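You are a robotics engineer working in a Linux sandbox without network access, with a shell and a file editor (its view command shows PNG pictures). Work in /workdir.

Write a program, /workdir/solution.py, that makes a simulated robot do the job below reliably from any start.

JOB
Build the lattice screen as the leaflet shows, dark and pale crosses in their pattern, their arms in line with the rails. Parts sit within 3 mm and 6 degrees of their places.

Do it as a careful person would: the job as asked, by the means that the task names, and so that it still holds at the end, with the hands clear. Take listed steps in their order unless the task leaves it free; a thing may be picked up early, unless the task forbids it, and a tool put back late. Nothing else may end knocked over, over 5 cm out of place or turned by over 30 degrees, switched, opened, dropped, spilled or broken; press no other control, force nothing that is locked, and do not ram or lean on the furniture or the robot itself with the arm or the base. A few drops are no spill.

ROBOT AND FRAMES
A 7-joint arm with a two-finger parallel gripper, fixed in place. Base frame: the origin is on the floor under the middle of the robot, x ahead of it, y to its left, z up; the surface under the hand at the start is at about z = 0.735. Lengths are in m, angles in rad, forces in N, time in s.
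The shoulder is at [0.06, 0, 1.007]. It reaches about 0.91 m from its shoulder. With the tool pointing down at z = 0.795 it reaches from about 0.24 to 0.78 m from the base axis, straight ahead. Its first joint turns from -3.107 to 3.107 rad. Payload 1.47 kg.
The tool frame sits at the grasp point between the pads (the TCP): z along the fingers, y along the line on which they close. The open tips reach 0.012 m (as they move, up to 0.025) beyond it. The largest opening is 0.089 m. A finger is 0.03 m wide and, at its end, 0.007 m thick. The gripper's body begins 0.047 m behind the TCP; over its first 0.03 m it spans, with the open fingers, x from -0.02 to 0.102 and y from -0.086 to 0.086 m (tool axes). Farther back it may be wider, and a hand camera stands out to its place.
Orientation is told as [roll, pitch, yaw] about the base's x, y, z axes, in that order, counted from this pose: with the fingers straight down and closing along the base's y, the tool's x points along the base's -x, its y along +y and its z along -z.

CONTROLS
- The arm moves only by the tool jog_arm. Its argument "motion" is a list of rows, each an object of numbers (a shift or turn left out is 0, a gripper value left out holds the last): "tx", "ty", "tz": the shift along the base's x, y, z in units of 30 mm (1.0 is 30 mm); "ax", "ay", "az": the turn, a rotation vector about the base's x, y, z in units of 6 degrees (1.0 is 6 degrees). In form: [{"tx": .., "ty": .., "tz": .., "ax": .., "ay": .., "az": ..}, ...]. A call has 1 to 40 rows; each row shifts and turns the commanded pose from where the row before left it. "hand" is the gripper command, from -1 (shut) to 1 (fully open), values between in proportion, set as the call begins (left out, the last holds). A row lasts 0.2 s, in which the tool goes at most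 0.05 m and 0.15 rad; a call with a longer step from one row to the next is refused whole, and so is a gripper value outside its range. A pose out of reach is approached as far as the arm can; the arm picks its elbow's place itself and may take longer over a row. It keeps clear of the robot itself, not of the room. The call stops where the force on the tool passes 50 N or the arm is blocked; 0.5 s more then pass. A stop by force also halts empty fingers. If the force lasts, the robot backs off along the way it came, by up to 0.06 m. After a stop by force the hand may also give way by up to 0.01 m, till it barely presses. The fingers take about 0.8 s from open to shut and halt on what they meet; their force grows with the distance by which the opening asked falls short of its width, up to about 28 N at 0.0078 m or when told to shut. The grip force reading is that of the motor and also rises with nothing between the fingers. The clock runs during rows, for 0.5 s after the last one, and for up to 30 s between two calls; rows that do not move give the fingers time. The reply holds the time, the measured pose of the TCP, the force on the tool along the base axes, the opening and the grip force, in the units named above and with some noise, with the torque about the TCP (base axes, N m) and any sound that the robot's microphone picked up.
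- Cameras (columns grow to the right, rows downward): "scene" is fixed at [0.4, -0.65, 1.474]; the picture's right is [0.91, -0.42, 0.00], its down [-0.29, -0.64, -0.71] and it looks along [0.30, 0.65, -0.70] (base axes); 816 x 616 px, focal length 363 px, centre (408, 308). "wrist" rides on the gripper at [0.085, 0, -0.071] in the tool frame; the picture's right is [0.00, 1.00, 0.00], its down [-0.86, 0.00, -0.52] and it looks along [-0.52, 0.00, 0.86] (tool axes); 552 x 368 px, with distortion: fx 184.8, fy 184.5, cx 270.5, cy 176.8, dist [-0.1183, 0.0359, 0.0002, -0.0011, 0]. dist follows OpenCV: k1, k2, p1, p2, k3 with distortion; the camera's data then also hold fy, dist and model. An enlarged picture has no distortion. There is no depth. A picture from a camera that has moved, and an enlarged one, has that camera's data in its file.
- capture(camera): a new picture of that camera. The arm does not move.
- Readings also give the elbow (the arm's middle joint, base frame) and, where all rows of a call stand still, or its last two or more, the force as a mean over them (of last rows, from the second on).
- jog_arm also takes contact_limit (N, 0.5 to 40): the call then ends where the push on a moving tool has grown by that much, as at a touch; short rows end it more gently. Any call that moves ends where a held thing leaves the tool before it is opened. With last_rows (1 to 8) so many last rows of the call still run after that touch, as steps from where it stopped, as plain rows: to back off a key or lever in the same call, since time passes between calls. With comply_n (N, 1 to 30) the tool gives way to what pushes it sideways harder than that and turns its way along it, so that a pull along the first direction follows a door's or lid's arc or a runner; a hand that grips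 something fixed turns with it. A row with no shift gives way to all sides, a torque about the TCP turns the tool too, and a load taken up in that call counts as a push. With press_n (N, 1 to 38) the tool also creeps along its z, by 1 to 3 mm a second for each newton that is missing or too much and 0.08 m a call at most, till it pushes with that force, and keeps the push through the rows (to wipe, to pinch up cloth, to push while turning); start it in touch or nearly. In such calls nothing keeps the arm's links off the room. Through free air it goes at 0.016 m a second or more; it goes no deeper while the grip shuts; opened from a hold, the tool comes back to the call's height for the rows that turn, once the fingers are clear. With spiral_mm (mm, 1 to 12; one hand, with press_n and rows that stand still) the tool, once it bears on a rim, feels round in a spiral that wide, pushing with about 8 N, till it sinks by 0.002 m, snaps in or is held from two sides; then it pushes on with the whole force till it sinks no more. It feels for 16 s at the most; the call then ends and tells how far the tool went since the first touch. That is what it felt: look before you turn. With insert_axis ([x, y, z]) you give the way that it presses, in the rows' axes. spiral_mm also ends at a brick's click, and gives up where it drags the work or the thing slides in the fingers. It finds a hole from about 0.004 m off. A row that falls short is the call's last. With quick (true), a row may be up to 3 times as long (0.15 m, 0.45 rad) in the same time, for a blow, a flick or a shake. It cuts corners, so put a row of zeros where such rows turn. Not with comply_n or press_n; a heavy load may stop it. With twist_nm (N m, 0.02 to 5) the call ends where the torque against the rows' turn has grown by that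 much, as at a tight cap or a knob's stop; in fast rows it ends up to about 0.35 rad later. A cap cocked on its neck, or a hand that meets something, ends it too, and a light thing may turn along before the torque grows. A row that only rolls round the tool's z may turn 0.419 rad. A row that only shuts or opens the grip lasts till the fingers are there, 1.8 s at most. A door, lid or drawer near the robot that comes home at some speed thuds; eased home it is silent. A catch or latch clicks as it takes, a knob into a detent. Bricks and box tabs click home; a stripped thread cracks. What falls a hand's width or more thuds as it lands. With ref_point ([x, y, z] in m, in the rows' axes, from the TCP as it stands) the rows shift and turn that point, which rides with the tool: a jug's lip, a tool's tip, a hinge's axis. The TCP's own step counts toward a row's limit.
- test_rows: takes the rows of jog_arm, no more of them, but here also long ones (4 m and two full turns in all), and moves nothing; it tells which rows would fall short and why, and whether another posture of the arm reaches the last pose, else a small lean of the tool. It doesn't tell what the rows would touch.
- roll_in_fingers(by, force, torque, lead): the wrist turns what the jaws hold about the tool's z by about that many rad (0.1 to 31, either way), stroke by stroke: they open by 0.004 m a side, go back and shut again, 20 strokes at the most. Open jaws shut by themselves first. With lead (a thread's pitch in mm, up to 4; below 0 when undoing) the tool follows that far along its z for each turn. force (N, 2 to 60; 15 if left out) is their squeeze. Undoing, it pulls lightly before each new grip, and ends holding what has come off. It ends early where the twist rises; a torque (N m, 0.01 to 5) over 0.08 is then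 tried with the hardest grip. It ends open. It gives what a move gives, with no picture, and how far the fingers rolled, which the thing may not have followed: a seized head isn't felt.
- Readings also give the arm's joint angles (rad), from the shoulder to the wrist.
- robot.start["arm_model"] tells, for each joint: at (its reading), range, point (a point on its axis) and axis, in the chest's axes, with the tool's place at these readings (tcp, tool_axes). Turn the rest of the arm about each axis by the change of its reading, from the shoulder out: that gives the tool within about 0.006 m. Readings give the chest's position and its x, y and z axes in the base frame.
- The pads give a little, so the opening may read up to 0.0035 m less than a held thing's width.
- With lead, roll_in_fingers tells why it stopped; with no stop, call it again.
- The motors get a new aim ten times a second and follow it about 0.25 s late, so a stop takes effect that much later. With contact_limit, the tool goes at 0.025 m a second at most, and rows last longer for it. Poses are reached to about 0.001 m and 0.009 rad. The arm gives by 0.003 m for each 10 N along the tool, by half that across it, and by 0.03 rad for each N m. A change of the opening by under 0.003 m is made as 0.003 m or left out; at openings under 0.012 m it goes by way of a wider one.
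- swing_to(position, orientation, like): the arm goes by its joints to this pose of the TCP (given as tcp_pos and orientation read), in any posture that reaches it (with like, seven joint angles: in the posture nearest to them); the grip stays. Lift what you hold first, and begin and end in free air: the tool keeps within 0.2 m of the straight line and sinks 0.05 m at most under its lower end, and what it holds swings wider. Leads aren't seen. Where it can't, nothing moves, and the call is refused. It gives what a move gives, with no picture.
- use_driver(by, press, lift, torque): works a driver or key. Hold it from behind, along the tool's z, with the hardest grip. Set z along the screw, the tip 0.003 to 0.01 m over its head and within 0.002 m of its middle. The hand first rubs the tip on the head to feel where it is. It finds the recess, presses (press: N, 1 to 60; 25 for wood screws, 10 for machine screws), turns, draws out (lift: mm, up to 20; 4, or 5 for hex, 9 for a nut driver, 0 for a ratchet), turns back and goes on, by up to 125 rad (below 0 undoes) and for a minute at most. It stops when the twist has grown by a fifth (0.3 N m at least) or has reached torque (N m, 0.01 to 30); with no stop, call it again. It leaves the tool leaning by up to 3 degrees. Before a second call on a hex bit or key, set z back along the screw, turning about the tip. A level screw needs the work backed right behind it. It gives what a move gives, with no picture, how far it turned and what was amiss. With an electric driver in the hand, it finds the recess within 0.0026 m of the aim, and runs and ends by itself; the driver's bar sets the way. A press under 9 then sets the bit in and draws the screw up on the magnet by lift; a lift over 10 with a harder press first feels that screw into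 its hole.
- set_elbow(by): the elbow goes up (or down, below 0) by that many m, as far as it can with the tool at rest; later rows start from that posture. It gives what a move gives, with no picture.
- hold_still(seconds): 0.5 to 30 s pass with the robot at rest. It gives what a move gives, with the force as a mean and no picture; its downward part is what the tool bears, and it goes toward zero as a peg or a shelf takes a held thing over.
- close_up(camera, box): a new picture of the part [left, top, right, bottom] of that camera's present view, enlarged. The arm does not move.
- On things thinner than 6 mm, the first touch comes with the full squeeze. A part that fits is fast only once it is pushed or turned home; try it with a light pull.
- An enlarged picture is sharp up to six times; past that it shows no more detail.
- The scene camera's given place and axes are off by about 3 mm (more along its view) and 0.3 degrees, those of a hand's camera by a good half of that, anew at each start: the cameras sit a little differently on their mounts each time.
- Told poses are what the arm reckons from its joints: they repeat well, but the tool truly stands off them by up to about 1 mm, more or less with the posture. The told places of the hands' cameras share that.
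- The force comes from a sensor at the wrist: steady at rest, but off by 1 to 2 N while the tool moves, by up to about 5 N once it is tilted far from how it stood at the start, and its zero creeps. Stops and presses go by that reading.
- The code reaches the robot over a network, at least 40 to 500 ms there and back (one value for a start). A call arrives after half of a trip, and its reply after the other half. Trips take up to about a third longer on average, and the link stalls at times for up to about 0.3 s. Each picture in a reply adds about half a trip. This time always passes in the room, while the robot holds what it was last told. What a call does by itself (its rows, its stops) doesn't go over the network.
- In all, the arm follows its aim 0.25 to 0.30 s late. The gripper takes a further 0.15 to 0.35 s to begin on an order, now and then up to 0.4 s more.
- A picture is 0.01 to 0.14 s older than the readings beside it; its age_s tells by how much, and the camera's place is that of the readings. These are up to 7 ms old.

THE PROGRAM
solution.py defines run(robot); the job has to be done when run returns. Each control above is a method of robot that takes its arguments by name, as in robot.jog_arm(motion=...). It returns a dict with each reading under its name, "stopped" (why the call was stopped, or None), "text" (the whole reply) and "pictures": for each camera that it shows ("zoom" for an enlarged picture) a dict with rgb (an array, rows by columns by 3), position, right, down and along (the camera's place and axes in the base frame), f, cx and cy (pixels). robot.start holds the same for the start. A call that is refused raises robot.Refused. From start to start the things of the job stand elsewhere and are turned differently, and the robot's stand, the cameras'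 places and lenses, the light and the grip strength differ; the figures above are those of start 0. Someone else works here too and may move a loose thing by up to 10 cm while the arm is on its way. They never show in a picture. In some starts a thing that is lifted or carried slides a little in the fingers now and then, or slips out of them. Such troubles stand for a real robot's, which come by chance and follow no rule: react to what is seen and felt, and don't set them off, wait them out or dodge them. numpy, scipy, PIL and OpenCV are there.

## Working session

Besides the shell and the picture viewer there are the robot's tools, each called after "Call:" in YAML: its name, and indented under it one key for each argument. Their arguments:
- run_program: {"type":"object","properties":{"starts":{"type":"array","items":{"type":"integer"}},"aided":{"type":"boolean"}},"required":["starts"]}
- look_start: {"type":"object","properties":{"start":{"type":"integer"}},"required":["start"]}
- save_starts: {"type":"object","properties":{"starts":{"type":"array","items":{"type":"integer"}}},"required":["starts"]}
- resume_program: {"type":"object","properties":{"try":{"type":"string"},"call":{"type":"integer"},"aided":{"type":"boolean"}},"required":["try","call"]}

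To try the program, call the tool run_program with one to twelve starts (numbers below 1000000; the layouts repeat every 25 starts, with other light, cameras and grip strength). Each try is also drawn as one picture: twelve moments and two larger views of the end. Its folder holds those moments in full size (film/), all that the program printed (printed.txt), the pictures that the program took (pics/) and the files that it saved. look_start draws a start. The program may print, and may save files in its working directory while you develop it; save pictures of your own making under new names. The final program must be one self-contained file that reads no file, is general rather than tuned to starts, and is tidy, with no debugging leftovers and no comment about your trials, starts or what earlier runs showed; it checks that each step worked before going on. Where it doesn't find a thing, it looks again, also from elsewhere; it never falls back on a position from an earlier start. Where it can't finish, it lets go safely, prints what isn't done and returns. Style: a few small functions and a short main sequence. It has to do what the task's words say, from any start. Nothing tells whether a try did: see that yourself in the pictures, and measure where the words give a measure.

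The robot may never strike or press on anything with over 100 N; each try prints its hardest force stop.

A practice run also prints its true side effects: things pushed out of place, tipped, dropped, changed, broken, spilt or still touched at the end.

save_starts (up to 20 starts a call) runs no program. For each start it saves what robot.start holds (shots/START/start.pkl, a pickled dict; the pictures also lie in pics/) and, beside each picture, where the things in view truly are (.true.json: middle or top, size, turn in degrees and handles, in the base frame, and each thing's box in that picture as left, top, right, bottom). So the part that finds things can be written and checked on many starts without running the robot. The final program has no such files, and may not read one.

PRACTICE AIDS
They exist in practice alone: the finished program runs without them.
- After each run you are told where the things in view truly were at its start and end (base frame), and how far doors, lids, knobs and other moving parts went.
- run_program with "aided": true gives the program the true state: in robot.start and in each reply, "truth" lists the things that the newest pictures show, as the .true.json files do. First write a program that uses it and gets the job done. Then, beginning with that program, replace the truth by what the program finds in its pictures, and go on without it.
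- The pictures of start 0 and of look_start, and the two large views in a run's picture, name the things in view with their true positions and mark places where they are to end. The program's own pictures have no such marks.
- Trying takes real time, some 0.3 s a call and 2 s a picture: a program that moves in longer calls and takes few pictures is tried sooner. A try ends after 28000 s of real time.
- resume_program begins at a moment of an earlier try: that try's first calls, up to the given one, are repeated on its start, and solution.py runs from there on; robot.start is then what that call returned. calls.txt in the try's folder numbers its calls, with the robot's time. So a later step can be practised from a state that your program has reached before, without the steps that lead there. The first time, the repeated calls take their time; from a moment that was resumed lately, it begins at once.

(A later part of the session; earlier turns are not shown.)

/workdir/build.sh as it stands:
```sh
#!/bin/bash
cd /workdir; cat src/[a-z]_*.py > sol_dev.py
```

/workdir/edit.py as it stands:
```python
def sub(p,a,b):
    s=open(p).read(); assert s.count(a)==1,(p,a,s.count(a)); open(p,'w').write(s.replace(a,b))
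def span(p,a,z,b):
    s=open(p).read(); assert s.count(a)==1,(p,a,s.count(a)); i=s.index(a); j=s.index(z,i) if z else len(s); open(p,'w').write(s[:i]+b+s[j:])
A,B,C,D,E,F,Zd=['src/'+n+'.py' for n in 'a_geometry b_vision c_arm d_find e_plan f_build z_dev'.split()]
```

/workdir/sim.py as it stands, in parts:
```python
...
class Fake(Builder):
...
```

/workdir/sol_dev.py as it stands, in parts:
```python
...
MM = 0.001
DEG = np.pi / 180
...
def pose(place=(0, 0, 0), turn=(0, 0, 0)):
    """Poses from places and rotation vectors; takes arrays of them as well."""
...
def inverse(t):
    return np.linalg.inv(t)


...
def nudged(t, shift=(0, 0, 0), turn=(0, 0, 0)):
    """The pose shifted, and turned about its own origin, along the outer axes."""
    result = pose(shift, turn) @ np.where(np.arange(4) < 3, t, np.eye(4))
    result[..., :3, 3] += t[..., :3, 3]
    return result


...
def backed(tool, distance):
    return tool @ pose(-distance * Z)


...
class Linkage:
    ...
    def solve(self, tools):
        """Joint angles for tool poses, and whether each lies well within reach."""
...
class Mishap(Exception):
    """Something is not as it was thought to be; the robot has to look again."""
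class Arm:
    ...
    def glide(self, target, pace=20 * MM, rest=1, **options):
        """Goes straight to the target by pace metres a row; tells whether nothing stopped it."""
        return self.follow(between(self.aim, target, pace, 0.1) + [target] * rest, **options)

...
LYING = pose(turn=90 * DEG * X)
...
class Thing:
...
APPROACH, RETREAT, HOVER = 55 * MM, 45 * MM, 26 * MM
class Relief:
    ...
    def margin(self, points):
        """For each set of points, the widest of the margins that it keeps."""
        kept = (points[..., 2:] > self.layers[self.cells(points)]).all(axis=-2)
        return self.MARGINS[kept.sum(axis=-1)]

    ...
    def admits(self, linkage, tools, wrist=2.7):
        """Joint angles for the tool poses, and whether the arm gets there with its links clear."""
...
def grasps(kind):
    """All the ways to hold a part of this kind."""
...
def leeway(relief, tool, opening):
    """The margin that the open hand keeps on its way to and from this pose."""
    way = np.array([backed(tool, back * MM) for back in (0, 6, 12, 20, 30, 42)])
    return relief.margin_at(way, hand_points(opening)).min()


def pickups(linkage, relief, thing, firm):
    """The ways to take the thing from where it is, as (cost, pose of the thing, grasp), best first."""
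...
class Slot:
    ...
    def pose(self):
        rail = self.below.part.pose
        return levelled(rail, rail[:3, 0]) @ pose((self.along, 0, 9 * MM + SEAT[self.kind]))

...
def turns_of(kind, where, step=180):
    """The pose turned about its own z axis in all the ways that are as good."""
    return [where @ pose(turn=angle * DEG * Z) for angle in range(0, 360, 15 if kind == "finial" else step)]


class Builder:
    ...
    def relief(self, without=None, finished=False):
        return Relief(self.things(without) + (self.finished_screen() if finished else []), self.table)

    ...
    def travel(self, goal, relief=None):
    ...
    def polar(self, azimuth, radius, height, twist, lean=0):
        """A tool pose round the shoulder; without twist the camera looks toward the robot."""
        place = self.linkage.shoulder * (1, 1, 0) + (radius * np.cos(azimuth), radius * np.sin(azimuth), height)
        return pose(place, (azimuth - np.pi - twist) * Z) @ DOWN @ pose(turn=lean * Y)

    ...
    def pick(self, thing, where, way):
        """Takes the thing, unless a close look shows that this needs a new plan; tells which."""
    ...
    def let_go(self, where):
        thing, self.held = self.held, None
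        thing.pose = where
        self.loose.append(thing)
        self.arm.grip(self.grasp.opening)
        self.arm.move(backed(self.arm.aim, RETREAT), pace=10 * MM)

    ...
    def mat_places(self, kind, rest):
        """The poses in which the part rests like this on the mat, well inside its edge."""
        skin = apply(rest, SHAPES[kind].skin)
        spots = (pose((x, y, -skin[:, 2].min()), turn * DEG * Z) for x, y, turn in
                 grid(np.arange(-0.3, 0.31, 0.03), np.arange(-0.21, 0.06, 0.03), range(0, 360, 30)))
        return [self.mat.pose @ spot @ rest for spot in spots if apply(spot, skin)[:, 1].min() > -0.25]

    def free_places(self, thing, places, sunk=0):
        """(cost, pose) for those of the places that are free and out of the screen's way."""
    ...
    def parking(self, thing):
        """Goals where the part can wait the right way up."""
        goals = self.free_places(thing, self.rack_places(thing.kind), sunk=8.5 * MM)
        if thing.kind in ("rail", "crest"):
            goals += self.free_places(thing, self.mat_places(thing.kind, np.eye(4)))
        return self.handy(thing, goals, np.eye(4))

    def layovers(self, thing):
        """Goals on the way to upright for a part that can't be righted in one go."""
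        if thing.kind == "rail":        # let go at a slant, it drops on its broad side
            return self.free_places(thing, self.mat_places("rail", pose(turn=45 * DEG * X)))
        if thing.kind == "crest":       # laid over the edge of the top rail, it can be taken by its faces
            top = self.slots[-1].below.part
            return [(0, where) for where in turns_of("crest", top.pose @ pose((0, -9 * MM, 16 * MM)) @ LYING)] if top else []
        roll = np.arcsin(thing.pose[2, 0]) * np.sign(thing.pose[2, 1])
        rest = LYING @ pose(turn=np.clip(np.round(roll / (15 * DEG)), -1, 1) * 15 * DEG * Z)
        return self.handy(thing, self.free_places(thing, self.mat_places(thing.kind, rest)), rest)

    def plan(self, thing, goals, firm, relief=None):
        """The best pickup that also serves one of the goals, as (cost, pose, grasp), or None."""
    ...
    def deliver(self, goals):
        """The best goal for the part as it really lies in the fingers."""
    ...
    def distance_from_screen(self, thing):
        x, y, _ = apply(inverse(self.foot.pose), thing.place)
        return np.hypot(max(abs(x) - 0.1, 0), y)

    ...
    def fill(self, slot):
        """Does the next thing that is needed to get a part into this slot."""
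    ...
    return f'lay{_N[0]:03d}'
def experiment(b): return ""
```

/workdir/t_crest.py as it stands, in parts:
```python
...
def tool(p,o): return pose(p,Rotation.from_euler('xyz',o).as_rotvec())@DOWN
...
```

```bash
cd /workdir; cat > t_lc.py <<'EOF'
from sim import *
for s in (0,1,2,6,8,11):
    b=Fake(s); th=next(x for x in b.loose if x.kind=='crest'); b.loose=[]
    for sl in b.slots[:-3]: sl.part=Thing(sl.kind,sl.pose)
    g=[w for _,w in b.free_places(th,b.mat_places('crest',LYING)) if b.distance_from_screen(Thing('crest',w))>0.13]; th.pose=g[np.random.default_rng(s).integers(len(g))]; b.loose.append(th)
    rel=b.relief(without=th); P=pickups(b.linkage,rel,th,False); G=b.layovers(th)
    print(s,'pickups',len(P),'plan',bool(b.plan(th,G,False)), rel.margin(th.points+14*MM*Z))
    th.pose=G[0][1]; rel=b.relief(without=th)
    for w in grasps('crest'):
        T=th.pose@w.tool
        if abs(T[2,2])<0.1 and not w.firm and w.width<0.02 and abs(w.tool[0,3])<0.02 and w.tool[2,3]>0.02:
            a,ok=rel.admits(b.linkage,np.array([T,backed(T,APPROACH)])); print('  ',np.round(T[:3,2],1),ok,b.linkage.solve(T[None])[1],a[0].round(1),leeway(rel,T,w.opening))
print(b.linkage.range.T.round(2))
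EOF
python t_lc.py 2>&1 | head -70
```

```text
0 pickups 16 plan True 0.008
   [ 0.7  0.7 -0. ] [ True False] [ True] [ 1.   0.4  0.   2.7  0.2 -1.5 -1.6] 0.004
   [ 0.7  0.7 -0. ] [ True False] [ True] [ 1.   0.4  0.   2.7  0.2 -1.5  1.6] 0.004
   [ 0.9  0.5 -0. ] [False False] [False] [ 1.1 -0.2  0.   2.7 -2.4  1.1  1.2] 0.002
   [ 0.5  0.9 -0. ] [False False] [False] [ 3.6 -2.9 -0.3  2.7  0.4 -1.4  1.6] 0.002
   [ 0.5  0.9 -0. ] [False False] [False] [ 3.6 -2.9 -0.3  2.7  0.4 -1.4 -1.5] 0.002
   [ 0.9  0.5 -0. ] [False False] [False] [ 1.1 -0.2  0.   2.7 -2.4  1.1 -2. ] 0.002
   [ 1.   0.3 -0. ] [ True  True] [ True] [ 1.3 -0.   0.   2.6 -2.   1.3  1. ] 0.0
   [ 0.3  1.  -0. ] [False False] [False] [ 0.6 -0.1 -0.   2.7  2.3  1.2  2. ] 0.0
   [ 0.3  1.  -0. ] [False False] [False] [ 0.6 -0.1 -0.   2.7  2.3  1.2 -1.1] 0.0
   [ 1.   0.3 -0. ] [ True  True] [ True] [ 1.3 -0.   0.   2.6 -2.   1.3 -2.1] 0.0
1 pickups 6 plan True 0.014
   [ 0.7  0.7 -0. ] [ True  True] [ True] [ 0.9  0.5  0.   2.4  0.2 -1.4 -1.6] 0.004
   [ 0.7  0.7 -0. ] [ True  True] [ True] [ 0.9  0.5  0.   2.4  0.2 -1.4  1.5] 0.004
   [ 0.9  0.5 -0. ] [False False] [False] [ 1.1  0.1 -0.   2.4 -2.5  1.   1.2] 0.004
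   [ 0.5  0.9 -0. ] [False False] [False] [ 3.6 -2.7 -0.2  2.4  0.4 -1.3  1.6] 0.002
   [ 0.5  0.9 -0. ] [False False] [False] [ 3.6 -2.7 -0.2  2.4  0.4 -1.3 -1.6] 0.002
   [ 0.9  0.5 -0. ] [False False] [False] [ 1.1  0.1 -0.   2.4 -2.5  1.  -1.9] 0.004
   [ 1.   0.3 -0. ] [False  True] [False] [ 1.2  0.2 -0.   2.3 -2.1  1.2  1. ] 0.0
   [ 0.3  1.  -0. ] [False False] [False] [0.6 0.1 0.  2.3 2.3 1.1 2. ] 0.0
   [ 0.3  1.  -0. ] [False False] [False] [ 0.6  0.1  0.   2.3  2.3  1.1 -1.1] 0.0
   [ 1.   0.3 -0. ] [False  True] [False] [ 1.2  0.2 -0.   2.3 -2.1  1.2 -2.1] 0.0
2 pickups 12 plan True 0.014
   [ 0.7  0.7 -0. ] [False False] [False] [ 1.   0.3  0.   2.9  0.2 -1.7 -1.6] 0.004
   [ 0.7  0.7 -0. ] [False False] [False] [ 1.   0.3  0.   2.9  0.2 -1.7  1.6] 0.004
   [ 0.9  0.5 -0. ] [False False] [False] [ 1.2 -0.3  0.   2.9 -2.3  1.1  1.2] 0.0
   [ 0.5  0.9 -0. ] [False False] [False] [ 3.4 -2.9 -0.4  2.9  0.4 -1.5  1.7] 0.0
   [ 0.5  0.9 -0. ] [False False] [False] [ 3.4 -2.9 -0.4  2.9  0.4 -1.5 -1.4] 0.0
   [ 0.9  0.5 -0. ] [False False] [False] [ 1.2 -0.3  0.   2.9 -2.3  1.1 -2. ] 0.002
   [ 1.   0.3 -0. ] [ True  True] [ True] [ 1.4 -0.2  0.   2.7 -1.9  1.4  1. ] 0.0
   [ 0.3  1.  -0. ] [False False] [False] [ 0.5 -0.3 -0.   2.9  2.2  1.2  2. ] 0.0
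   [ 0.3  1.  -0. ] [False False] [False] [ 0.5 -0.3 -0.   2.9  2.2  1.2 -1.1] 0.0
   [ 1.   0.3 -0. ] [ True  True] [ True] [ 1.4 -0.2  0.   2.7 -1.9  1.4 -2.1] 0.0
6 pickups 0 plan False 0.014
   [ 0.7  0.7 -0. ] [ True  True] [ True] [ 0.8  0.5 -0.   2.4 -0.  -1.4 -1.6] 0.004
   [ 0.7  0.7 -0. ] [ True  True] [ True] [ 0.8  0.5 -0.   2.4 -0.  -1.4  1.6] 0.004
   [ 0.9  0.5 -0. ] [False False] [False] [ 0.9  0.1 -0.   2.4 -2.6  1.   1.3] 0.002
   [ 0.5  0.9 -0. ] [False False] [False] [0.6 0.1 0.  2.4 2.6 1.  1.9] 0.002
   [ 0.5  0.9 -0. ] [False False] [False] [ 0.6  0.1  0.   2.4  2.6  1.  -1.3] 0.002
   [ 0.9  0.5 -0. ] [False False] [False] [ 0.9  0.1 -0.   2.4 -2.6  1.  -1.9] 0.002
   [ 1.   0.3 -0. ] [False False] [False] [ 1.1  0.2 -0.   2.3 -2.2  1.1  1.1] 0.0
   [ 0.3  1.  -0. ] [False False] [False] [0.5 0.2 0.  2.3 2.2 1.1 2.1] 0.0
   [ 0.3  1.  -0. ] [False False] [False] [ 0.5  0.2  0.   2.3  2.2  1.1 -1.1] 0.0
   [ 1.   0.3 -0. ] [False False] [False] [ 1.1  0.2 -0.   2.3 -2.2  1.1 -2.1] 0.0
8 pickups 16 plan True 0.014
   [ 0.7  0.7 -0. ] [False False] [False] [ 1.4 -0.1  0.   2.6 -2.4  1.1  1.2] 0.004
   [ 0.7  0.7 -0. ] [False False] [False] [ 1.4 -0.1  0.   2.6 -2.4  1.1 -2. ] 0.004
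   [ 0.9  0.5 -0. ] [False  True] [False] [ 1.6  0.1 -0.   2.5 -2.   1.3  1. ] 0.002
   [ 0.5  0.9 -0. ] [ True  True] [ True] [ 1.3  0.4  0.   2.6  0.2 -1.5 -1.6] 0.002
   [ 0.5  0.9 -0. ] [ True  True] [ True] [ 1.3  0.4  0.   2.6  0.2 -1.5  1.5] 0.002
   [ 0.9  0.5 -0. ] [False  True] [False] [ 1.6  0.1 -0.   2.5 -2.   1.3 -2.1] 0.002
   [ 1.   0.3 -0. ] [ True  True] [ True] [ 1.7  0.2 -0.   2.2 -1.7  1.5  0.9] 0.0
   [ 0.3  1.  -0. ] [False False] [False] [ 3.7 -2.8 -0.4  2.7  0.3 -1.4  1.7] 0.0
   [ 0.3  1.  -0. ] [False False] [False] [ 3.7 -2.8 -0.4  2.7  0.3 -1.4 -1.5] 0.0
   [ 1.   0.3 -0. ] [ True  True] [ True] [ 1.7  0.2 -0.   2.2 -1.7  1.5 -2.2] 0.0
11 pickups 6 plan True 0.014
   [ 0.7  0.7 -0. ] [False False] [False] [ 1.3 -0.1  0.   2.7 -2.6  1.   1.3] 0.004
   [ 0.7  0.7 -0. ] [False False] [False] [ 1.3 -0.1  0.   2.7 -2.6  1.  -1.9] 0.004
   [ 0.9  0.5 -0. ] [False  True] [False] [ 1.4 -0.   0.   2.6 -2.1  1.2  1.1] 0.002
   [ 0.5  0.9 -0. ] [ True False] [ True] [ 1.1  0.4  0.   2.7  0.  -1.5 -1.6] 0.0
   [ 0.5  0.9 -0. ] [ True False] [ True] [ 1.1  0.4  0.   2.7  0.  -1.5  1.6] 0.0
   [ 0.9  0.5 -0. ] [False  True] [False] [ 1.4 -0.   0.   2.6 -2.1  1.2 -2.1] 0.002
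   [ 1.   0.3 -0. ] [ True  True] [ True] [ 1.6  0.1 -0.   2.4 -1.8  1.4  1. ] 0.0
   [ 0.3  1.  -0. ] [False False] [False] [ 0.9 -0.2 -0.   2.7  2.6  1.   1.9] 0.0
   [ 0.3  1.  -0. ] [False False] [False] [ 0.9 -0.2 -0.   2.7  2.6  1.  -1.3] 0.0
   [ 1.   0.3 -0. ] [ True  True] [ True] [ 1.6  0.1 -0.   2.4 -1.8  1.4 -2.2] 0.0
[[-3.05 -2.02 -3.05 -0.05 -3.05 -1.66 -3.05]
 [ 3.05  2.06  3.05  3.16  3.05  3.11  3.05]]
```

```bash
cd /workdir; python - <<'EOF'
from edit import *
span(F,'''        if thing.kind == "crest":       # laid''','''        roll = np.arcsin''','''        if thing.kind == "crest":       # laid over an end of the top rail, it can be taken by its faces
            top, relief = self.slots[-1].below.part, self.relief(without=thing)
            ends = [top.pose @ pose(turn=side * 90 * DEG * Z) @ pose((0, -96 * MM, 16 * MM)) @ LYING
                    for side in (-1, 1) if top]
            return [(0, where) for end in ends if self.plan(Thing("crest", end), self.parking(thing), False, relief)
                    for where in turns_of("crest", end)]
''')
EOF
./build.sh; cat > t_lc.py <<'EOF'
from sim import *
for s in (0,1,2,6,8,11):
  for seed in range(3):
    b=Fake(s); th=next(x for x in b.loose if x.kind=='crest'); b.loose=[]
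    for sl in b.slots[:-3]: sl.part=Thing(sl.kind,sl.pose)
    g=[w for _,w in b.free_places(th,b.mat_places('crest',LYING)) if b.distance_from_screen(Thing('crest',w))>0.08]; th.pose=g[np.random.default_rng(s+100*seed).integers(len(g))]; b.loose.append(th)
    rel=b.relief(without=th); P=pickups(b.linkage,rel,th,False); G=b.layovers(th); loc=inverse(b.foot.pose)@th.pose
    b.arm.tool=b.arm.aim=b.polar(0.8,0.4,1.08,-1.5)
    try:
        for k in range(3): b.fill(b.slots[-3])
    except Mishap as m: b.story.append(str(m))
    print(s,loc[:2,3].round(2),round(np.degrees(np.arctan2(loc[1,0],loc[0,0]))),'pickups',len(P),'ends',len(G)//2,*b.story,flush=True)
EOF
python t_lc.py 2>&1 | head -70
```

```text
0 [0.18 0.  ] 90 pickups 7 ends 2 cre*0/8>P0/8 cre*90/4>P0/22 cre0/8>S0/8
0 [ 0.06 -0.15] 0 pickups 14 ends 2 cre*0/14>P0/14 cre*90/2>P15/22 cre0/8>S0/8
0 [-0.3   0.03] 120 pickups 6 ends 2 cre*0/14>P0/14 cre*90/4>P0/22 cre0/8>S0/8
1 [-0.18  0.06] 90 pickups 2 ends 2 cre*30/2>P30/4 cre*60/8>P0/14 cre0/14>S0/4
1 [-0.24  0.06] -90 pickups 6 ends 2 cre*15/8>P15/8 cre*60/4>P30/8 cre0/14>S0/4
1 [-0.24  0.06] 90 pickups 6 ends 2 cre*15/8>P15/8 cre*60/8>P0/14 cre0/14>S0/4
2 [ 0.09 -0.12] -60 pickups 12 ends 2 cre*0/4>P0/4 cre*90/4>P0/22 cre0/8>S0/8
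2 [-0.18  0.  ] 120 pickups 3 ends 2 cre*15/8>P15/8 cre*90/4>P0/22 cre0/8>S0/8
2 [-0.27  0.06] 180 pickups 14 ends 2 cre*0/14>P0/14 cre*90/4>P0/22 cre0/8>S0/8
6 [-0.18  0.  ] -120 pickups 12 ends 2 cre*0/14>P0/14 cre*90/4>P15/22 cre0/14>S0/4
6 [-0.09  0.09] 0 pickups 0 ends 2 no crest can be taken
6 [-0.09 -0.12] 120 pickups 9 ends 2 cre*0/14>P0/14 cre*90/4>P15/22 cre0/14>S0/4
8 [ 0.03 -0.15] 150 pickups 14 ends 2 cre*0/14>P0/14 cre*90/4>P0/22 cre0/8>S0/8
8 [-0.3  -0.03] 180 pickups 10 ends 2 cre*0/8>P0/8 cre*90/4>P0/22 cre0/8>S0/8
8 [0.21 0.  ] -90 pickups 9 ends 2 cre*0/14>P0/14 cre*60/4>P30/8 cre0/14>S0/4
11 [-0.27  0.  ] 90 pickups 12 ends 2 cre*0/14>P0/14 cre*90/4>P0/22 cre0/8>S0/8
11 [-0.18  0.06] 90 pickups 2 ends 2 cre*30/2>P30/4 cre*90/4>P0/22 cre0/8>S0/8
11 [-0.27  0.03] 120 pickups 6 ends 2 cre*0/14>P0/14 cre*90/4>P0/22 cre0/8>S0/8
```

```bash
cd /workdir; python - <<'EOF'
from edit import *
sub(Zd,'def experiment(b): return ""','''_TODO = [("crest", 35, 3), ("rail", 62, 22)]
def experiment(b):
    import os, resource
    if os.getcwd().endswith("start10") and _TODO:
        while _TODO:
            kind, roll, drop = _TODO.pop(0)
            th = min((x for x in b.loose if x.kind == kind), key=b.distance_from_screen)
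            goals = [(c, nudged(w, drop * MM * Z)) for c, w in b.free_places(th, b.mat_places(kind, pose(turn=roll * DEG * X))) if b.distance_from_screen(Thing(kind, w)) > 0.1]
            while not b.pick(th, *b.plan(th, goals, False)[1:]): pass
            g = b.deliver(goals); b.travel(nudged(g @ inverse(b.in_hand), HOVER * Z)); b.arm.glide(g @ inverse(b.in_hand), 3 * MM, contact_limit=4); b.let_go(g)
        raise Mishap("experiment")
    return f"{os.getcwd()} {resource.getrusage(0).ru_maxrss // 1000} MB"''')
EOF
./build.sh; cat > t_e.py <<'EOF'
from sim import *
os.getcwd=lambda:'start10'
b=Fake(10)
try: S.experiment(b)
except Mishap as m: print(m,b.story)
EOF
python t_e.py && cp sol_dev.py solution.py; python -m pyflakes sol_dev.py 2>/dev/null | head
```

```text
experiment ['cre0/8>P35/8', 'rai*1/14>P62/2']
```

Call:
run_program:
  starts: [1,2,3,5,9,10]

```text
start 1: the program ran to its end; ended at 1182 s after 778 calls; force stops 0; side effects: none; picture: runs/012_start1/film.png
truly, at the start (base frame, m): dark turned cross middle [0.231, 0.449, 0.778], turned -111.0 degrees; pale turned cross middle [0.498, 0.178, 0.778], turned -9.0 degrees; pale turned cross middle [0.383, 0.414, 0.778], turned -170.0 degrees; dark turned cross middle [0.288, 0.385, 0.778], turned -40.0 degrees; lattice rail middle [0.284, 0.666, 0.753], turned -45.0 degrees; pale turned cross middle [0.358, 0.358, 0.778], turned 107.0 degrees; dark turned cross middle [0.107, 0.597, 0.778], turned 94.0 degrees; dark turned cross middle [0.138, 0.68, 0.778], turned -153.0 degrees; pale turned cross middle [0.421, 0.291, 0.778], turned -41.0 degrees; lattice rail middle [0.327, 0.765, 0.753], turned 126.0 degrees; dark turned cross middle [0.245, 0.641, 0.778], turned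 -42.0 degrees; pale turned cross middle [0.638, 0.098, 0.778], turned 66.0 degrees; pale turned cross middle [0.463, 0.316, 0.778], turned -70.0 degrees; dark turned cross middle [0.155, 0.547, 0.778], turned 117.0 degrees; lattice rail middle [0.659, 0.291, 0.753], turned -45.0 degrees; arched crest middle [0.817, 0.329, 0.768], turned -81.0 degrees
truly, at the end (base frame, m): dark turned cross middle [0.419, 0.532, 0.944], turned -45.0 degrees; pale turned cross middle [0.419, 0.532, 0.874], turned -45.0 degrees; pale turned cross middle [0.454, 0.497, 0.804], turned 134.0 degrees; dark turned cross middle [0.49, 0.462, 0.874], turned -45.0 degrees; lattice rail middle [0.472, 0.479, 0.909], turned -45.0 degrees; pale turned cross middle [0.489, 0.461, 0.804], turned 135.0 degrees; dark turned cross middle [0.525, 0.426, 0.804], turned 135.0 degrees; dark turned cross middle [0.454, 0.497, 0.874], turned 135.0 degrees; pale turned cross middle [0.454, 0.497, 0.944], turned -45.0 degrees; lattice rail middle [0.472, 0.48, 0.979], turned 135.0 degrees; dark turned cross middle [0.525, 0.427, 0.944], turned -45.0 degrees; pale turned cross middle [0.525, 0.426, 0.874], turned 135.0 degrees; pale turned cross middle [0.49, 0.462, 0.944], turned -44.0 degrees; dark turned cross middle [0.419, 0.532, 0.804], turned 135.0 degrees; lattice rail middle [0.472, 0.479, 0.839], turned -45.0 degrees; arched crest middle [0.848, 0.334, 0.751], turned -82.0 degrees
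Looking again: the cross lies badly in the fingers
Looking again: the fingers met something at the crest
Looking again: no crest can be taken
Looking again: no crest can be taken
Looking again: no crest can be taken
Not done: crest, finial, finial

start 2: the program ran to its end; ended at 1459 s after 875 calls; force stops 0; side effects: none; picture: runs/012_start2/film.png
truly, at the start (base frame, m): dark turned cross middle [0.133, 0.552, 0.761], turned 136.0 degrees; pale turned cross middle [0.235, 0.277, 0.778], turned 67.0 degrees; pale turned cross middle [0.539, 0.055, 0.778], turned 137.0 degrees; dark turned cross middle [-0.051, 0.565, 0.745], turned -126.0 degrees; lattice rail middle [0.178, 0.56, 0.753], turned -45.0 degrees; pale turned cross middle [0.32, 0.212, 0.778], turned 23.0 degrees; dark turned cross middle [-0.01, 0.477, 0.778], turned 173.0 degrees; dark turned cross middle [0.303, 0.276, 0.778], turned -118.0 degrees; pale turned cross middle [0.436, 0.154, 0.778], turned -13.0 degrees; lattice rail middle [0.266, 0.667, 0.753], turned 23.0 degrees; dark turned cross middle [0.211, 0.343, 0.778], turned -118.0 degrees; pale turned cross middle [0.581, 0.084, 0.778], turned -169.0 degrees; pale turned cross middle [0.768, 0.137, 0.745], turned 75.0 degrees; dark turned cross middle [0.055, 0.574, 0.778], turned -151.0 degrees; lattice rail middle [0.553, 0.185, 0.753], turned -45.0 degrees; arched crest middle [0.456, 0.4, 0.768], turned 155.0 degrees
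truly, at the end (base frame, m): dark turned cross middle [0.348, 0.39, 0.874], turned -45.0 degrees; pale turned cross middle [0.313, 0.426, 0.874], turned 136.0 degrees; pale turned cross middle [0.349, 0.39, 0.944], turned 135.0 degrees; dark turned cross middle [0.419, 0.319, 0.944], turned -46.0 degrees; lattice rail middle [0.366, 0.373, 0.839], turned -45.0 degrees; pale turned cross middle [0.348, 0.391, 0.804], turned -45.0 degrees; dark turned cross middle [0.313, 0.425, 0.944], turned 135.0 degrees; dark turned cross middle [0.313, 0.426, 0.804], turned -45.0 degrees; pale turned cross middle [0.383, 0.355, 0.804], turned -44.0 degrees; lattice rail middle [0.366, 0.372, 0.979], turned -45.0 degrees; dark turned cross middle [0.419, 0.32, 0.804], turned -45.0 degrees; pale turned cross middle [0.419, 0.319, 0.874], turned 135.0 degrees; pale turned cross middle [0.384, 0.354, 0.944], turned 135.0 degrees; dark turned cross middle [0.384, 0.355, 0.874], turned 135.0 degrees; lattice rail middle [0.366, 0.373, 0.909], turned -45.0 degrees; arched crest middle [0.366, 0.372, 1.004], turned 135.0 degrees
Looking again: the cross is not in the fingers
Looking again: the arm did not reach its aim: stopped in row 2: the arm was blocked (arm near the robot's body); the commanded pose is now the measured one
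Looking again: the arm did not reach its aim: stopped in row 3: the arm was blocked (arm near the robot's body); the commanded pose is now the measured one
The screen is built.

start 3: the program ran to its end; ended at 1570 s after 849 calls; force stops 0; side effects: none; picture: runs/012_start3/film.png
truly, at the start (base frame, m): dark turned cross middle [0.071, 0.541, 0.778], turned 144.0 degrees; pale turned cross middle [0.341, 0.26, 0.778], turned -103.0 degrees; pale turned cross middle [0.337, 0.389, 0.778], turned -148.0 degrees; dark turned cross middle [-0.013, 0.643, 0.778], turned -16.0 degrees; lattice rail middle [0.128, 0.767, 0.753], turned -56.0 degrees; pale turned cross middle [0.308, 0.339, 0.778], turned 133.0 degrees; dark turned cross middle [0.222, 0.632, 0.778], turned 138.0 degrees; dark turned cross middle [0.166, 0.537, 0.778], turned 77.0 degrees; pale turned cross middle [0.134, 0.467, 0.778], turned 148.0 degrees; lattice rail middle [0.228, 0.751, 0.753], turned -45.0 degrees; dark turned cross middle [0.03, 0.723, 0.778], turned 175.0 degrees; pale turned cross middle [0.726, 0.375, 0.778], turned 2.0 degrees; pale turned cross middle [0.521, 0.19, 0.778], turned 99.0 degrees; dark turned cross middle [0.064, 0.633, 0.761], turned -56.0 degrees; lattice rail middle [0.554, 0.284, 0.753], turned -53.0 degrees; arched crest middle [0.552, 0.422, 0.772], turned 44.0 degrees
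truly, at the end (base frame, m): dark turned cross middle [0.348, 0.532, 0.874], turned 135.0 degrees; pale turned cross middle [0.419, 0.462, 0.874], turned -44.0 degrees; pale turned cross middle [0.348, 0.532, 0.804], turned 135.0 degrees; dark turned cross middle [0.419, 0.462, 0.804], turned -44.0 degrees; lattice rail middle [0.366, 0.515, 0.909], turned -45.0 degrees; pale turned cross middle [0.383, 0.497, 0.804], turned 135.0 degrees; dark turned cross middle [0.383, 0.497, 0.874], turned 135.0 degrees; dark turned cross middle [0.312, 0.567, 0.804], turned 134.0 degrees; pale turned cross middle [0.312, 0.568, 0.874], turned 135.0 degrees; lattice rail middle [0.366, 0.514, 0.979], turned -45.0 degrees; dark turned cross middle [0.313, 0.568, 0.944], turned 135.0 degrees; pale turned cross middle [0.384, 0.497, 0.944], turned 135.0 degrees; pale turned cross middle [0.348, 0.532, 0.944], turned 135.0 degrees; dark turned cross middle [0.419, 0.462, 0.944], turned -45.0 degrees; lattice rail middle [0.365, 0.515, 0.839], turned -45.0 degrees; arched crest middle [0.366, 0.515, 1.004], turned -45.0 degrees
Looking again: the fingers met something at the rail
The screen is built.

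start 5: the program ran to its end; ended at 1258 s after 719 calls; force stops 0; side effects: none; picture: runs/012_start5/film.png
truly, at the start (base frame, m): dark turned cross middle [0.322, 0.277, 0.778], turned 95.0 degrees; pale turned cross middle [0.34, 0.179, 0.778], turned -120.0 degrees; pale turned cross middle [0.265, 0.315, 0.778], turned -5.0 degrees; dark turned cross middle [-0.077, 0.559, 0.745], turned -165.0 degrees; lattice rail middle [0.178, 0.56, 0.753], turned -45.0 degrees; pale turned cross middle [0.737, 0.2, 0.778], turned -107.0 degrees; dark turned cross middle [0.001, 0.47, 0.778], turned 144.0 degrees; dark turned cross middle [0.28, 0.207, 0.778], turned -25.0 degrees; pale turned cross middle [0.395, 0.221, 0.778], turned 138.0 degrees; lattice rail middle [0.224, 0.67, 0.753], turned 1.0 degrees; dark turned cross middle [0.179, 0.482, 0.778], turned -95.0 degrees; pale turned cross middle [0.598, -0.021, 0.745], turned 180.0 degrees; pale turned cross middle [0.45, 0.009, 0.778], turned 161.0 degrees; dark turned cross middle [0.032, 0.565, 0.754], turned -143.0 degrees; lattice rail middle [0.57, 0.16, 0.753], turned -34.0 degrees; arched crest middle [0.687, 0.279, 0.768], turned 24.0 degrees
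truly, at the end (base frame, m): dark turned cross middle [0.312, 0.426, 0.804], turned 135.0 degrees; pale turned cross middle [0.419, 0.32, 0.874], turned -45.0 degrees; pale turned cross middle [0.348, 0.39, 0.804], turned -45.0 degrees; dark turned cross middle [-0.077, 0.559, 0.745], turned -165.0 degrees; lattice rail middle [0.365, 0.373, 0.839], turned -45.0 degrees; pale turned cross middle [0.348, 0.39, 0.944], turned -45.0 degrees; dark turned cross middle [0.383, 0.355, 0.874], turned 135.0 degrees; dark turned cross middle [0.348, 0.391, 0.874], turned -45.0 degrees; pale turned cross middle [0.383, 0.355, 0.804], turned 135.0 degrees; lattice rail middle [0.224, 0.67, 0.753], turned 1.0 degrees; dark turned cross middle [0.419, 0.32, 0.804], turned -44.0 degrees; pale turned cross middle [0.384, 0.355, 0.944], turned -45.0 degrees; pale turned cross middle [0.312, 0.426, 0.874], turned 135.0 degrees; dark turned cross middle [0.313, 0.425, 0.944], turned 135.0 degrees; lattice rail middle [0.366, 0.373, 0.909], turned -45.0 degrees; arched crest middle [0.687, 0.279, 0.768], turned 24.0 degrees
Looking again: the arm was stopped: stopped in row 28: the arm was blocked (arm near the robot's body); the commanded pose is now the measured one
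Looking again: the arm was stopped: stopped in row 26: the arm was blocked (arm near the robot's body); the commanded pose is now the measured one
Looking again: the fingers met something at the cross
Looking again: the arm did not reach its aim: None
Looking again: the arm did not reach its aim: None
Looking again: the arm did not reach its aim: None
Not done: dark cross, rail, crest, finial, finial

start 9: the program ran to its end; ended at 1143 s after 597 calls; force stops 0; side effects: none; picture: runs/012_start9/film.png
truly, at the start (base frame, m): dark turned cross middle [0.439, 0.327, 0.778], turned -73.0 degrees; pale turned cross middle [0.667, 0.192, 0.778], turned -12.0 degrees; pale turned cross middle [0.526, 0.201, 0.778], turned 51.0 degrees; dark turned cross middle [0.214, 0.387, 0.778], turned 174.0 degrees; lattice rail middle [0.16, 0.727, 0.753], turned 126.0 degrees; pale turned cross middle [0.356, 0.271, 0.778], turned 66.0 degrees; dark turned cross middle [0.135, 0.653, 0.778], turned 86.0 degrees; dark turned cross middle [0.311, 0.571, 0.778], turned 48.0 degrees; pale turned cross middle [0.489, 0.27, 0.782], turned -45.0 degrees; lattice rail middle [0.278, 0.753, 0.753], turned 156.0 degrees; dark turned cross middle [0.268, 0.407, 0.778], turned 151.0 degrees; pale turned cross middle [0.561, 0.254, 0.778], turned -7.0 degrees; pale turned cross middle [0.651, 0.125, 0.778], turned -90.0 degrees; dark turned cross middle [0.339, 0.356, 0.778], turned -30.0 degrees; lattice rail middle [0.818, 0.272, 0.753], turned -104.0 degrees; arched crest middle [0.527, 0.506, 0.768], turned 119.0 degrees
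truly, at the end (base frame, m): dark turned cross middle [0.489, 0.39, 0.804], turned -44.0 degrees; pale turned cross middle [0.453, 0.426, 0.944], turned -45.0 degrees; pale turned cross middle [0.454, 0.426, 0.804], turned 135.0 degrees; dark turned cross middle [0.382, 0.496, 0.944], turned 134.0 degrees; lattice rail middle [0.436, 0.443, 0.839], turned 135.0 degrees; pale turned cross middle [0.489, 0.391, 0.874], turned 136.0 degrees; dark turned cross middle [0.453, 0.426, 0.874], turned 136.0 degrees; dark turned cross middle [0.383, 0.496, 0.804], turned 135.0 degrees; pale turned cross middle [0.418, 0.461, 0.804], turned -45.0 degrees; lattice rail middle [0.436, 0.443, 0.909], turned 135.0 degrees; dark turned cross middle [0.488, 0.391, 0.944], turned 135.0 degrees; pale turned cross middle [0.382, 0.496, 0.874], turned -45.0 degrees; pale turned cross middle [0.418, 0.461, 0.944], turned -45.0 degrees; dark turned cross middle [0.418, 0.461, 0.874], turned -45.0 degrees; lattice rail middle [0.435, 0.443, 0.979], turned -45.0 degrees; arched crest middle [0.436, 0.444, 1.004], turned 135.0 degrees
The screen is built.

start 10: the program ran to its end; ended at 1040 s after 694 calls; force stops 0; side effects: none; picture: runs/012_start10/film.png
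truly, at the start (base frame, m): dark turned cross middle [0.24, 0.481, 0.778], turned -81.0 degrees; pale turned cross middle [0.546, 0.048, 0.778], turned 39.0 degrees; pale turned cross middle [0.443, 0.085, 0.778], turned 104.0 degrees; dark turned cross middle [0.195, 0.325, 0.778], turned 170.0 degrees; lattice rail middle [0.213, 0.595, 0.753], turned -45.0 degrees; pale turned cross middle [0.312, 0.33, 0.778], turned -148.0 degrees; dark turned cross middle [0.273, 0.262, 0.778], turned -62.0 degrees; dark turned cross middle [0.336, 0.281, 0.778], turned 48.0 degrees; pale turned cross middle [0.491, 0.054, 0.778], turned 41.0 degrees; lattice rail middle [0.263, 0.645, 0.753], turned -45.0 degrees; dark turned cross middle [0.084, 0.61, 0.778], turned -98.0 degrees; pale turned cross middle [0.546, 0.191, 0.778], turned 140.0 degrees; pale turned cross middle [0.495, 0.144, 0.778], turned 143.0 degrees; dark turned cross middle [0.016, 0.554, 0.778], turned 84.0 degrees; lattice rail middle [0.588, 0.221, 0.753], turned -45.0 degrees; arched crest middle [0.653, 0.265, 0.772], turned -115.0 degrees
truly, at the end (base frame, m): dark turned cross middle [0.348, 0.461, 0.804], turned -45.0 degrees; pale turned cross middle [0.383, 0.427, 0.944], turned -45.0 degrees; lattice rail middle [0.401, 0.409, 0.839], turned -45.0 degrees; pale turned cross middle [0.454, 0.356, 0.874], turned 135.0 degrees; dark turned cross middle [0.453, 0.356, 0.944], turned -45.0 degrees; dark turned cross middle [0.348, 0.462, 0.944], turned 135.0 degrees; pale turned cross middle [0.418, 0.391, 0.944], turned -45.0 degrees; lattice rail middle [0.401, 0.409, 0.909], turned -45.0 degrees; dark turned cross middle [0.419, 0.391, 0.874], turned -45.0 degrees; pale turned cross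 middle [0.348, 0.462, 0.874], turned 135.0 degrees; dark turned cross middle [0.383, 0.426, 0.874], turned 135.0 degrees; lattice rail middle [0.639, 0.353, 0.753], turned 134.0 degrees; arched crest middle [0.396, 0.257, 0.751], turned -105.0 degrees; turned finial middle [0.82, 0.162, 0.745], turned -121.0 degrees; hose connector middle [-0.115, 0.839, 0.769], turned -45.0 degrees
Looking again: experiment
Looking again: no rail can be taken
Looking again: no rail can be taken
Looking again: no rail can be taken
Looking again: no rail can be taken
Not done: rail, crest, finial, finial
```

```bash
cd /workdir; cp -r src src_v2; for s in 1 2 3 5 9 10; do cp runs/012_start$s/$(ls runs/012_start$s | grep lay | head -1) lay$s.pkl; done
for s in 1 2 3 5 9 10; do echo == $s; grep -c "" runs/012_start$s/log.txt; grep -E "MB$|missing|MISHAP|SLID" runs/012_start$s/log.txt | cut -c1-200; done
```

```text
== 1
969
51 missing []
51 /workdir/runs/012_start1 469 MB
69 MISHAP the cross lies badly in the fingers
79 missing []
79 /workdir/runs/012_start1 469 MB
134 held rail ((0.5), ([0.1, 0.3, 0.1]), ([ 1.4,  0.8, -0.7])) ((0.69), ([0. , 0.8, 3.1]), ([ 2.2, -1.7, -0.2])) SLID
139 MISHAP the fingers met something at the crest
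151 missing []
151 /workdir/runs/012_start1 469 MB
161 MISHAP no crest can be taken
166 missing []
166 /workdir/runs/012_start1 469 MB
169 MISHAP no crest can be taken
174 missing []
174 /workdir/runs/012_start1 469 MB
177 MISHAP no crest can be taken
== 2
1197
57 missing []
57 /workdir/runs/012_start2 474 MB
64 held cross ((0.43), ([ 0.1, -0.1, -0.5]), ([-0.9,  0.3,  0.4])) ((0.79), ([ 0.1, -0.1, -0.5]), ([-1.4, 13.7, -0.3])) SLID
121 MISHAP the cross is not in the fingers
138 missing []
138 /workdir/runs/012_start2 474 MB
148 MISHAP the arm did not reach its aim: stopped in row 2: the arm was blocked (arm near the robot's body); the commanded pose is now the measured one
152 missing []
152 /workdir/runs/012_start2 474 MB
157 MISHAP the arm did not reach its aim: stopped in row 3: the arm was blocked (arm near the robot's body); the commanded pose is now the measured one
162 missing []
162 /workdir/runs/012_start2 474 MB
== 3
1079
68 missing ['dark cross']
117 missing ['dark cross']
174 missing ['dark cross']
174 /workdir/runs/012_start3 964 MB
183 held crest ((0.3), ([-0.4, -0. , -0.1]), ([ 0.2,  0.5, -0.2])) ((0.64), ([ 0. , -0.2,  7.1]), ([ 0.2,  0.9, -0.3])) SLID
184 held crest ((0.59), ([-0.2,  0.4, -0.1]), ([ 0. , -0. ,  0.3])) ((0.67), ([-0. ,  0.5, -1.1]), ([-0. , -1.9,  0.2])) SLID
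200 MISHAP the fingers met something at the rail
239 missing ['dark cross']
262 missing []
262 /workdir/runs/012_start3 964 MB
284 held rail ((0.84), ([-0.1, -0.2,  0.5]), ([-0. , -0.5, -0.1])) ((0.94), ([-0.4, -0.3,  1.3]), ([-0. ,  0.1, -0. ])) SLID
322 held crest ((0.39), ([-0.1,  0. ,  0.1]), ([ 0. , -1.3, -0. ])) ((0.62), ([0.1, 0.1, 2.1]), ([ 0.1, -2.6, -0.1])) SLID
== 5
885
70 missing ['rail', 'rail']
124 missing ['rail']
163 missing []
163 /workdir/runs/012_start5 849 MB
205 MISHAP the arm was stopped: stopped in row 28: the arm was blocked (arm near the robot's body); the commanded pose is now the measured one
210 missing []
210 /workdir/runs/012_start5 849 MB
214 MISHAP the arm was stopped: stopped in row 26: the arm was blocked (arm near the robot's body); the commanded pose is now the measured one
221 missing []
221 /workdir/runs/012_start5 849 MB
239 MISHAP the fingers met something at the cross
240 MISHAP the arm did not reach its aim: None
240 MISHAP the arm did not reach its aim: None
241 MISHAP the arm did not reach its aim: None
== 9
844
53 missing []
53 /workdir/runs/012_start9 478 MB
107 held rail ((0.69), ([ 0.1, -0.1,  0.2]), ([1.7, 0.1, 0. ])) ((0.76), ([ 0. , -0.5,  0.3]), ([ 4.4, -0.1, -0. ])) SLID
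108 held rail ((0.76), ([ 0. , -0.3,  0. ]), ([ 1.1, -0.2, -0.1])) ((0.86), ([ 0.3, -1.1, -0.8]), ([ 6.6,  0.2, -0.1])) SLID
137 held rail ((0.48), ([0.2, 0.2, 0.2]), ([0.6, 0.5, 0.3])) ((0.94), ([-0.1, -0.2,  4.9]), ([ 0.1, -3.2, -0.1])) SLID
== 10
851
55 missing []
62 MISHAP experiment
87 missing []
87 /workdir/runs/012_start10 464 MB
131 held rail ((0.51), ([0.1, 0.1, 0.6]), ([ 0. , -0.2,  0. ])) ((0.88), ([-0.2,  0.1,  2.4]), ([ 0. ,  0.2, -0.1])) SLID
148 MISHAP no rail can be taken
152 missing []
152 /workdir/runs/012_start10 464 MB
154 MISHAP no rail can be taken
158 missing []
158 /workdir/runs/012_start10 464 MB
160 MISHAP no rail can be taken
164 missing []
164 /workdir/runs/012_start10 464 MB
165 MISHAP no rail can be taken
```

```bash
cd /workdir; ls; wc -l src/*; cat build.sh
```

```text
a.txt
b.txt
build.sh
edit.py
exp1.py
exp2.py
exp_lib.py
fin_sets.pkl
found0.pkl
found1.pkl
found10.pkl
found11.pkl
found2.pkl
found3.pkl
found4.pkl
found5.pkl
found7.pkl
found8.pkl
found9.pkl
held.pkl
lay0.pkl
lay1.pkl
lay10.pkl
lay2.pkl
lay3.pkl
lay5.pkl
lay6.pkl
lay8.pkl
lay9.pkl
lib0.py
lib1.py
log.txt
m.png
m2.png
mont.py
pics
runs
shots
show_true.py
sim.py
sol_dev.py
solution.py
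src
src_v1
src_v2
start0
t1.py
t2.py
t8.py
t_cal.py
t_cal2.py
t_crest.py
t_e.py
t_fin.py
t_fin2.py
t_fin3.py
t_fin4.py
t_find.py
t_fit.py
t_hand.py
t_held.py
t_held2.py
t_held_set.py
t_lc.py
t_r2.py
t_replay.py
t_scan.py
t_shape.py
t_star.py
ut.py
  279 src/a_geometry.py
  242 src/b_vision.py
  138 src/c_arm.py
  140 src/d_find.py
  227 src/e_plan.py
  582 src/f_build.py
   35 src/z_dev.py
 1643 total
#!/bin/bash
cd /workdir; cat src/[a-z]_*.py > sol_dev.py
```

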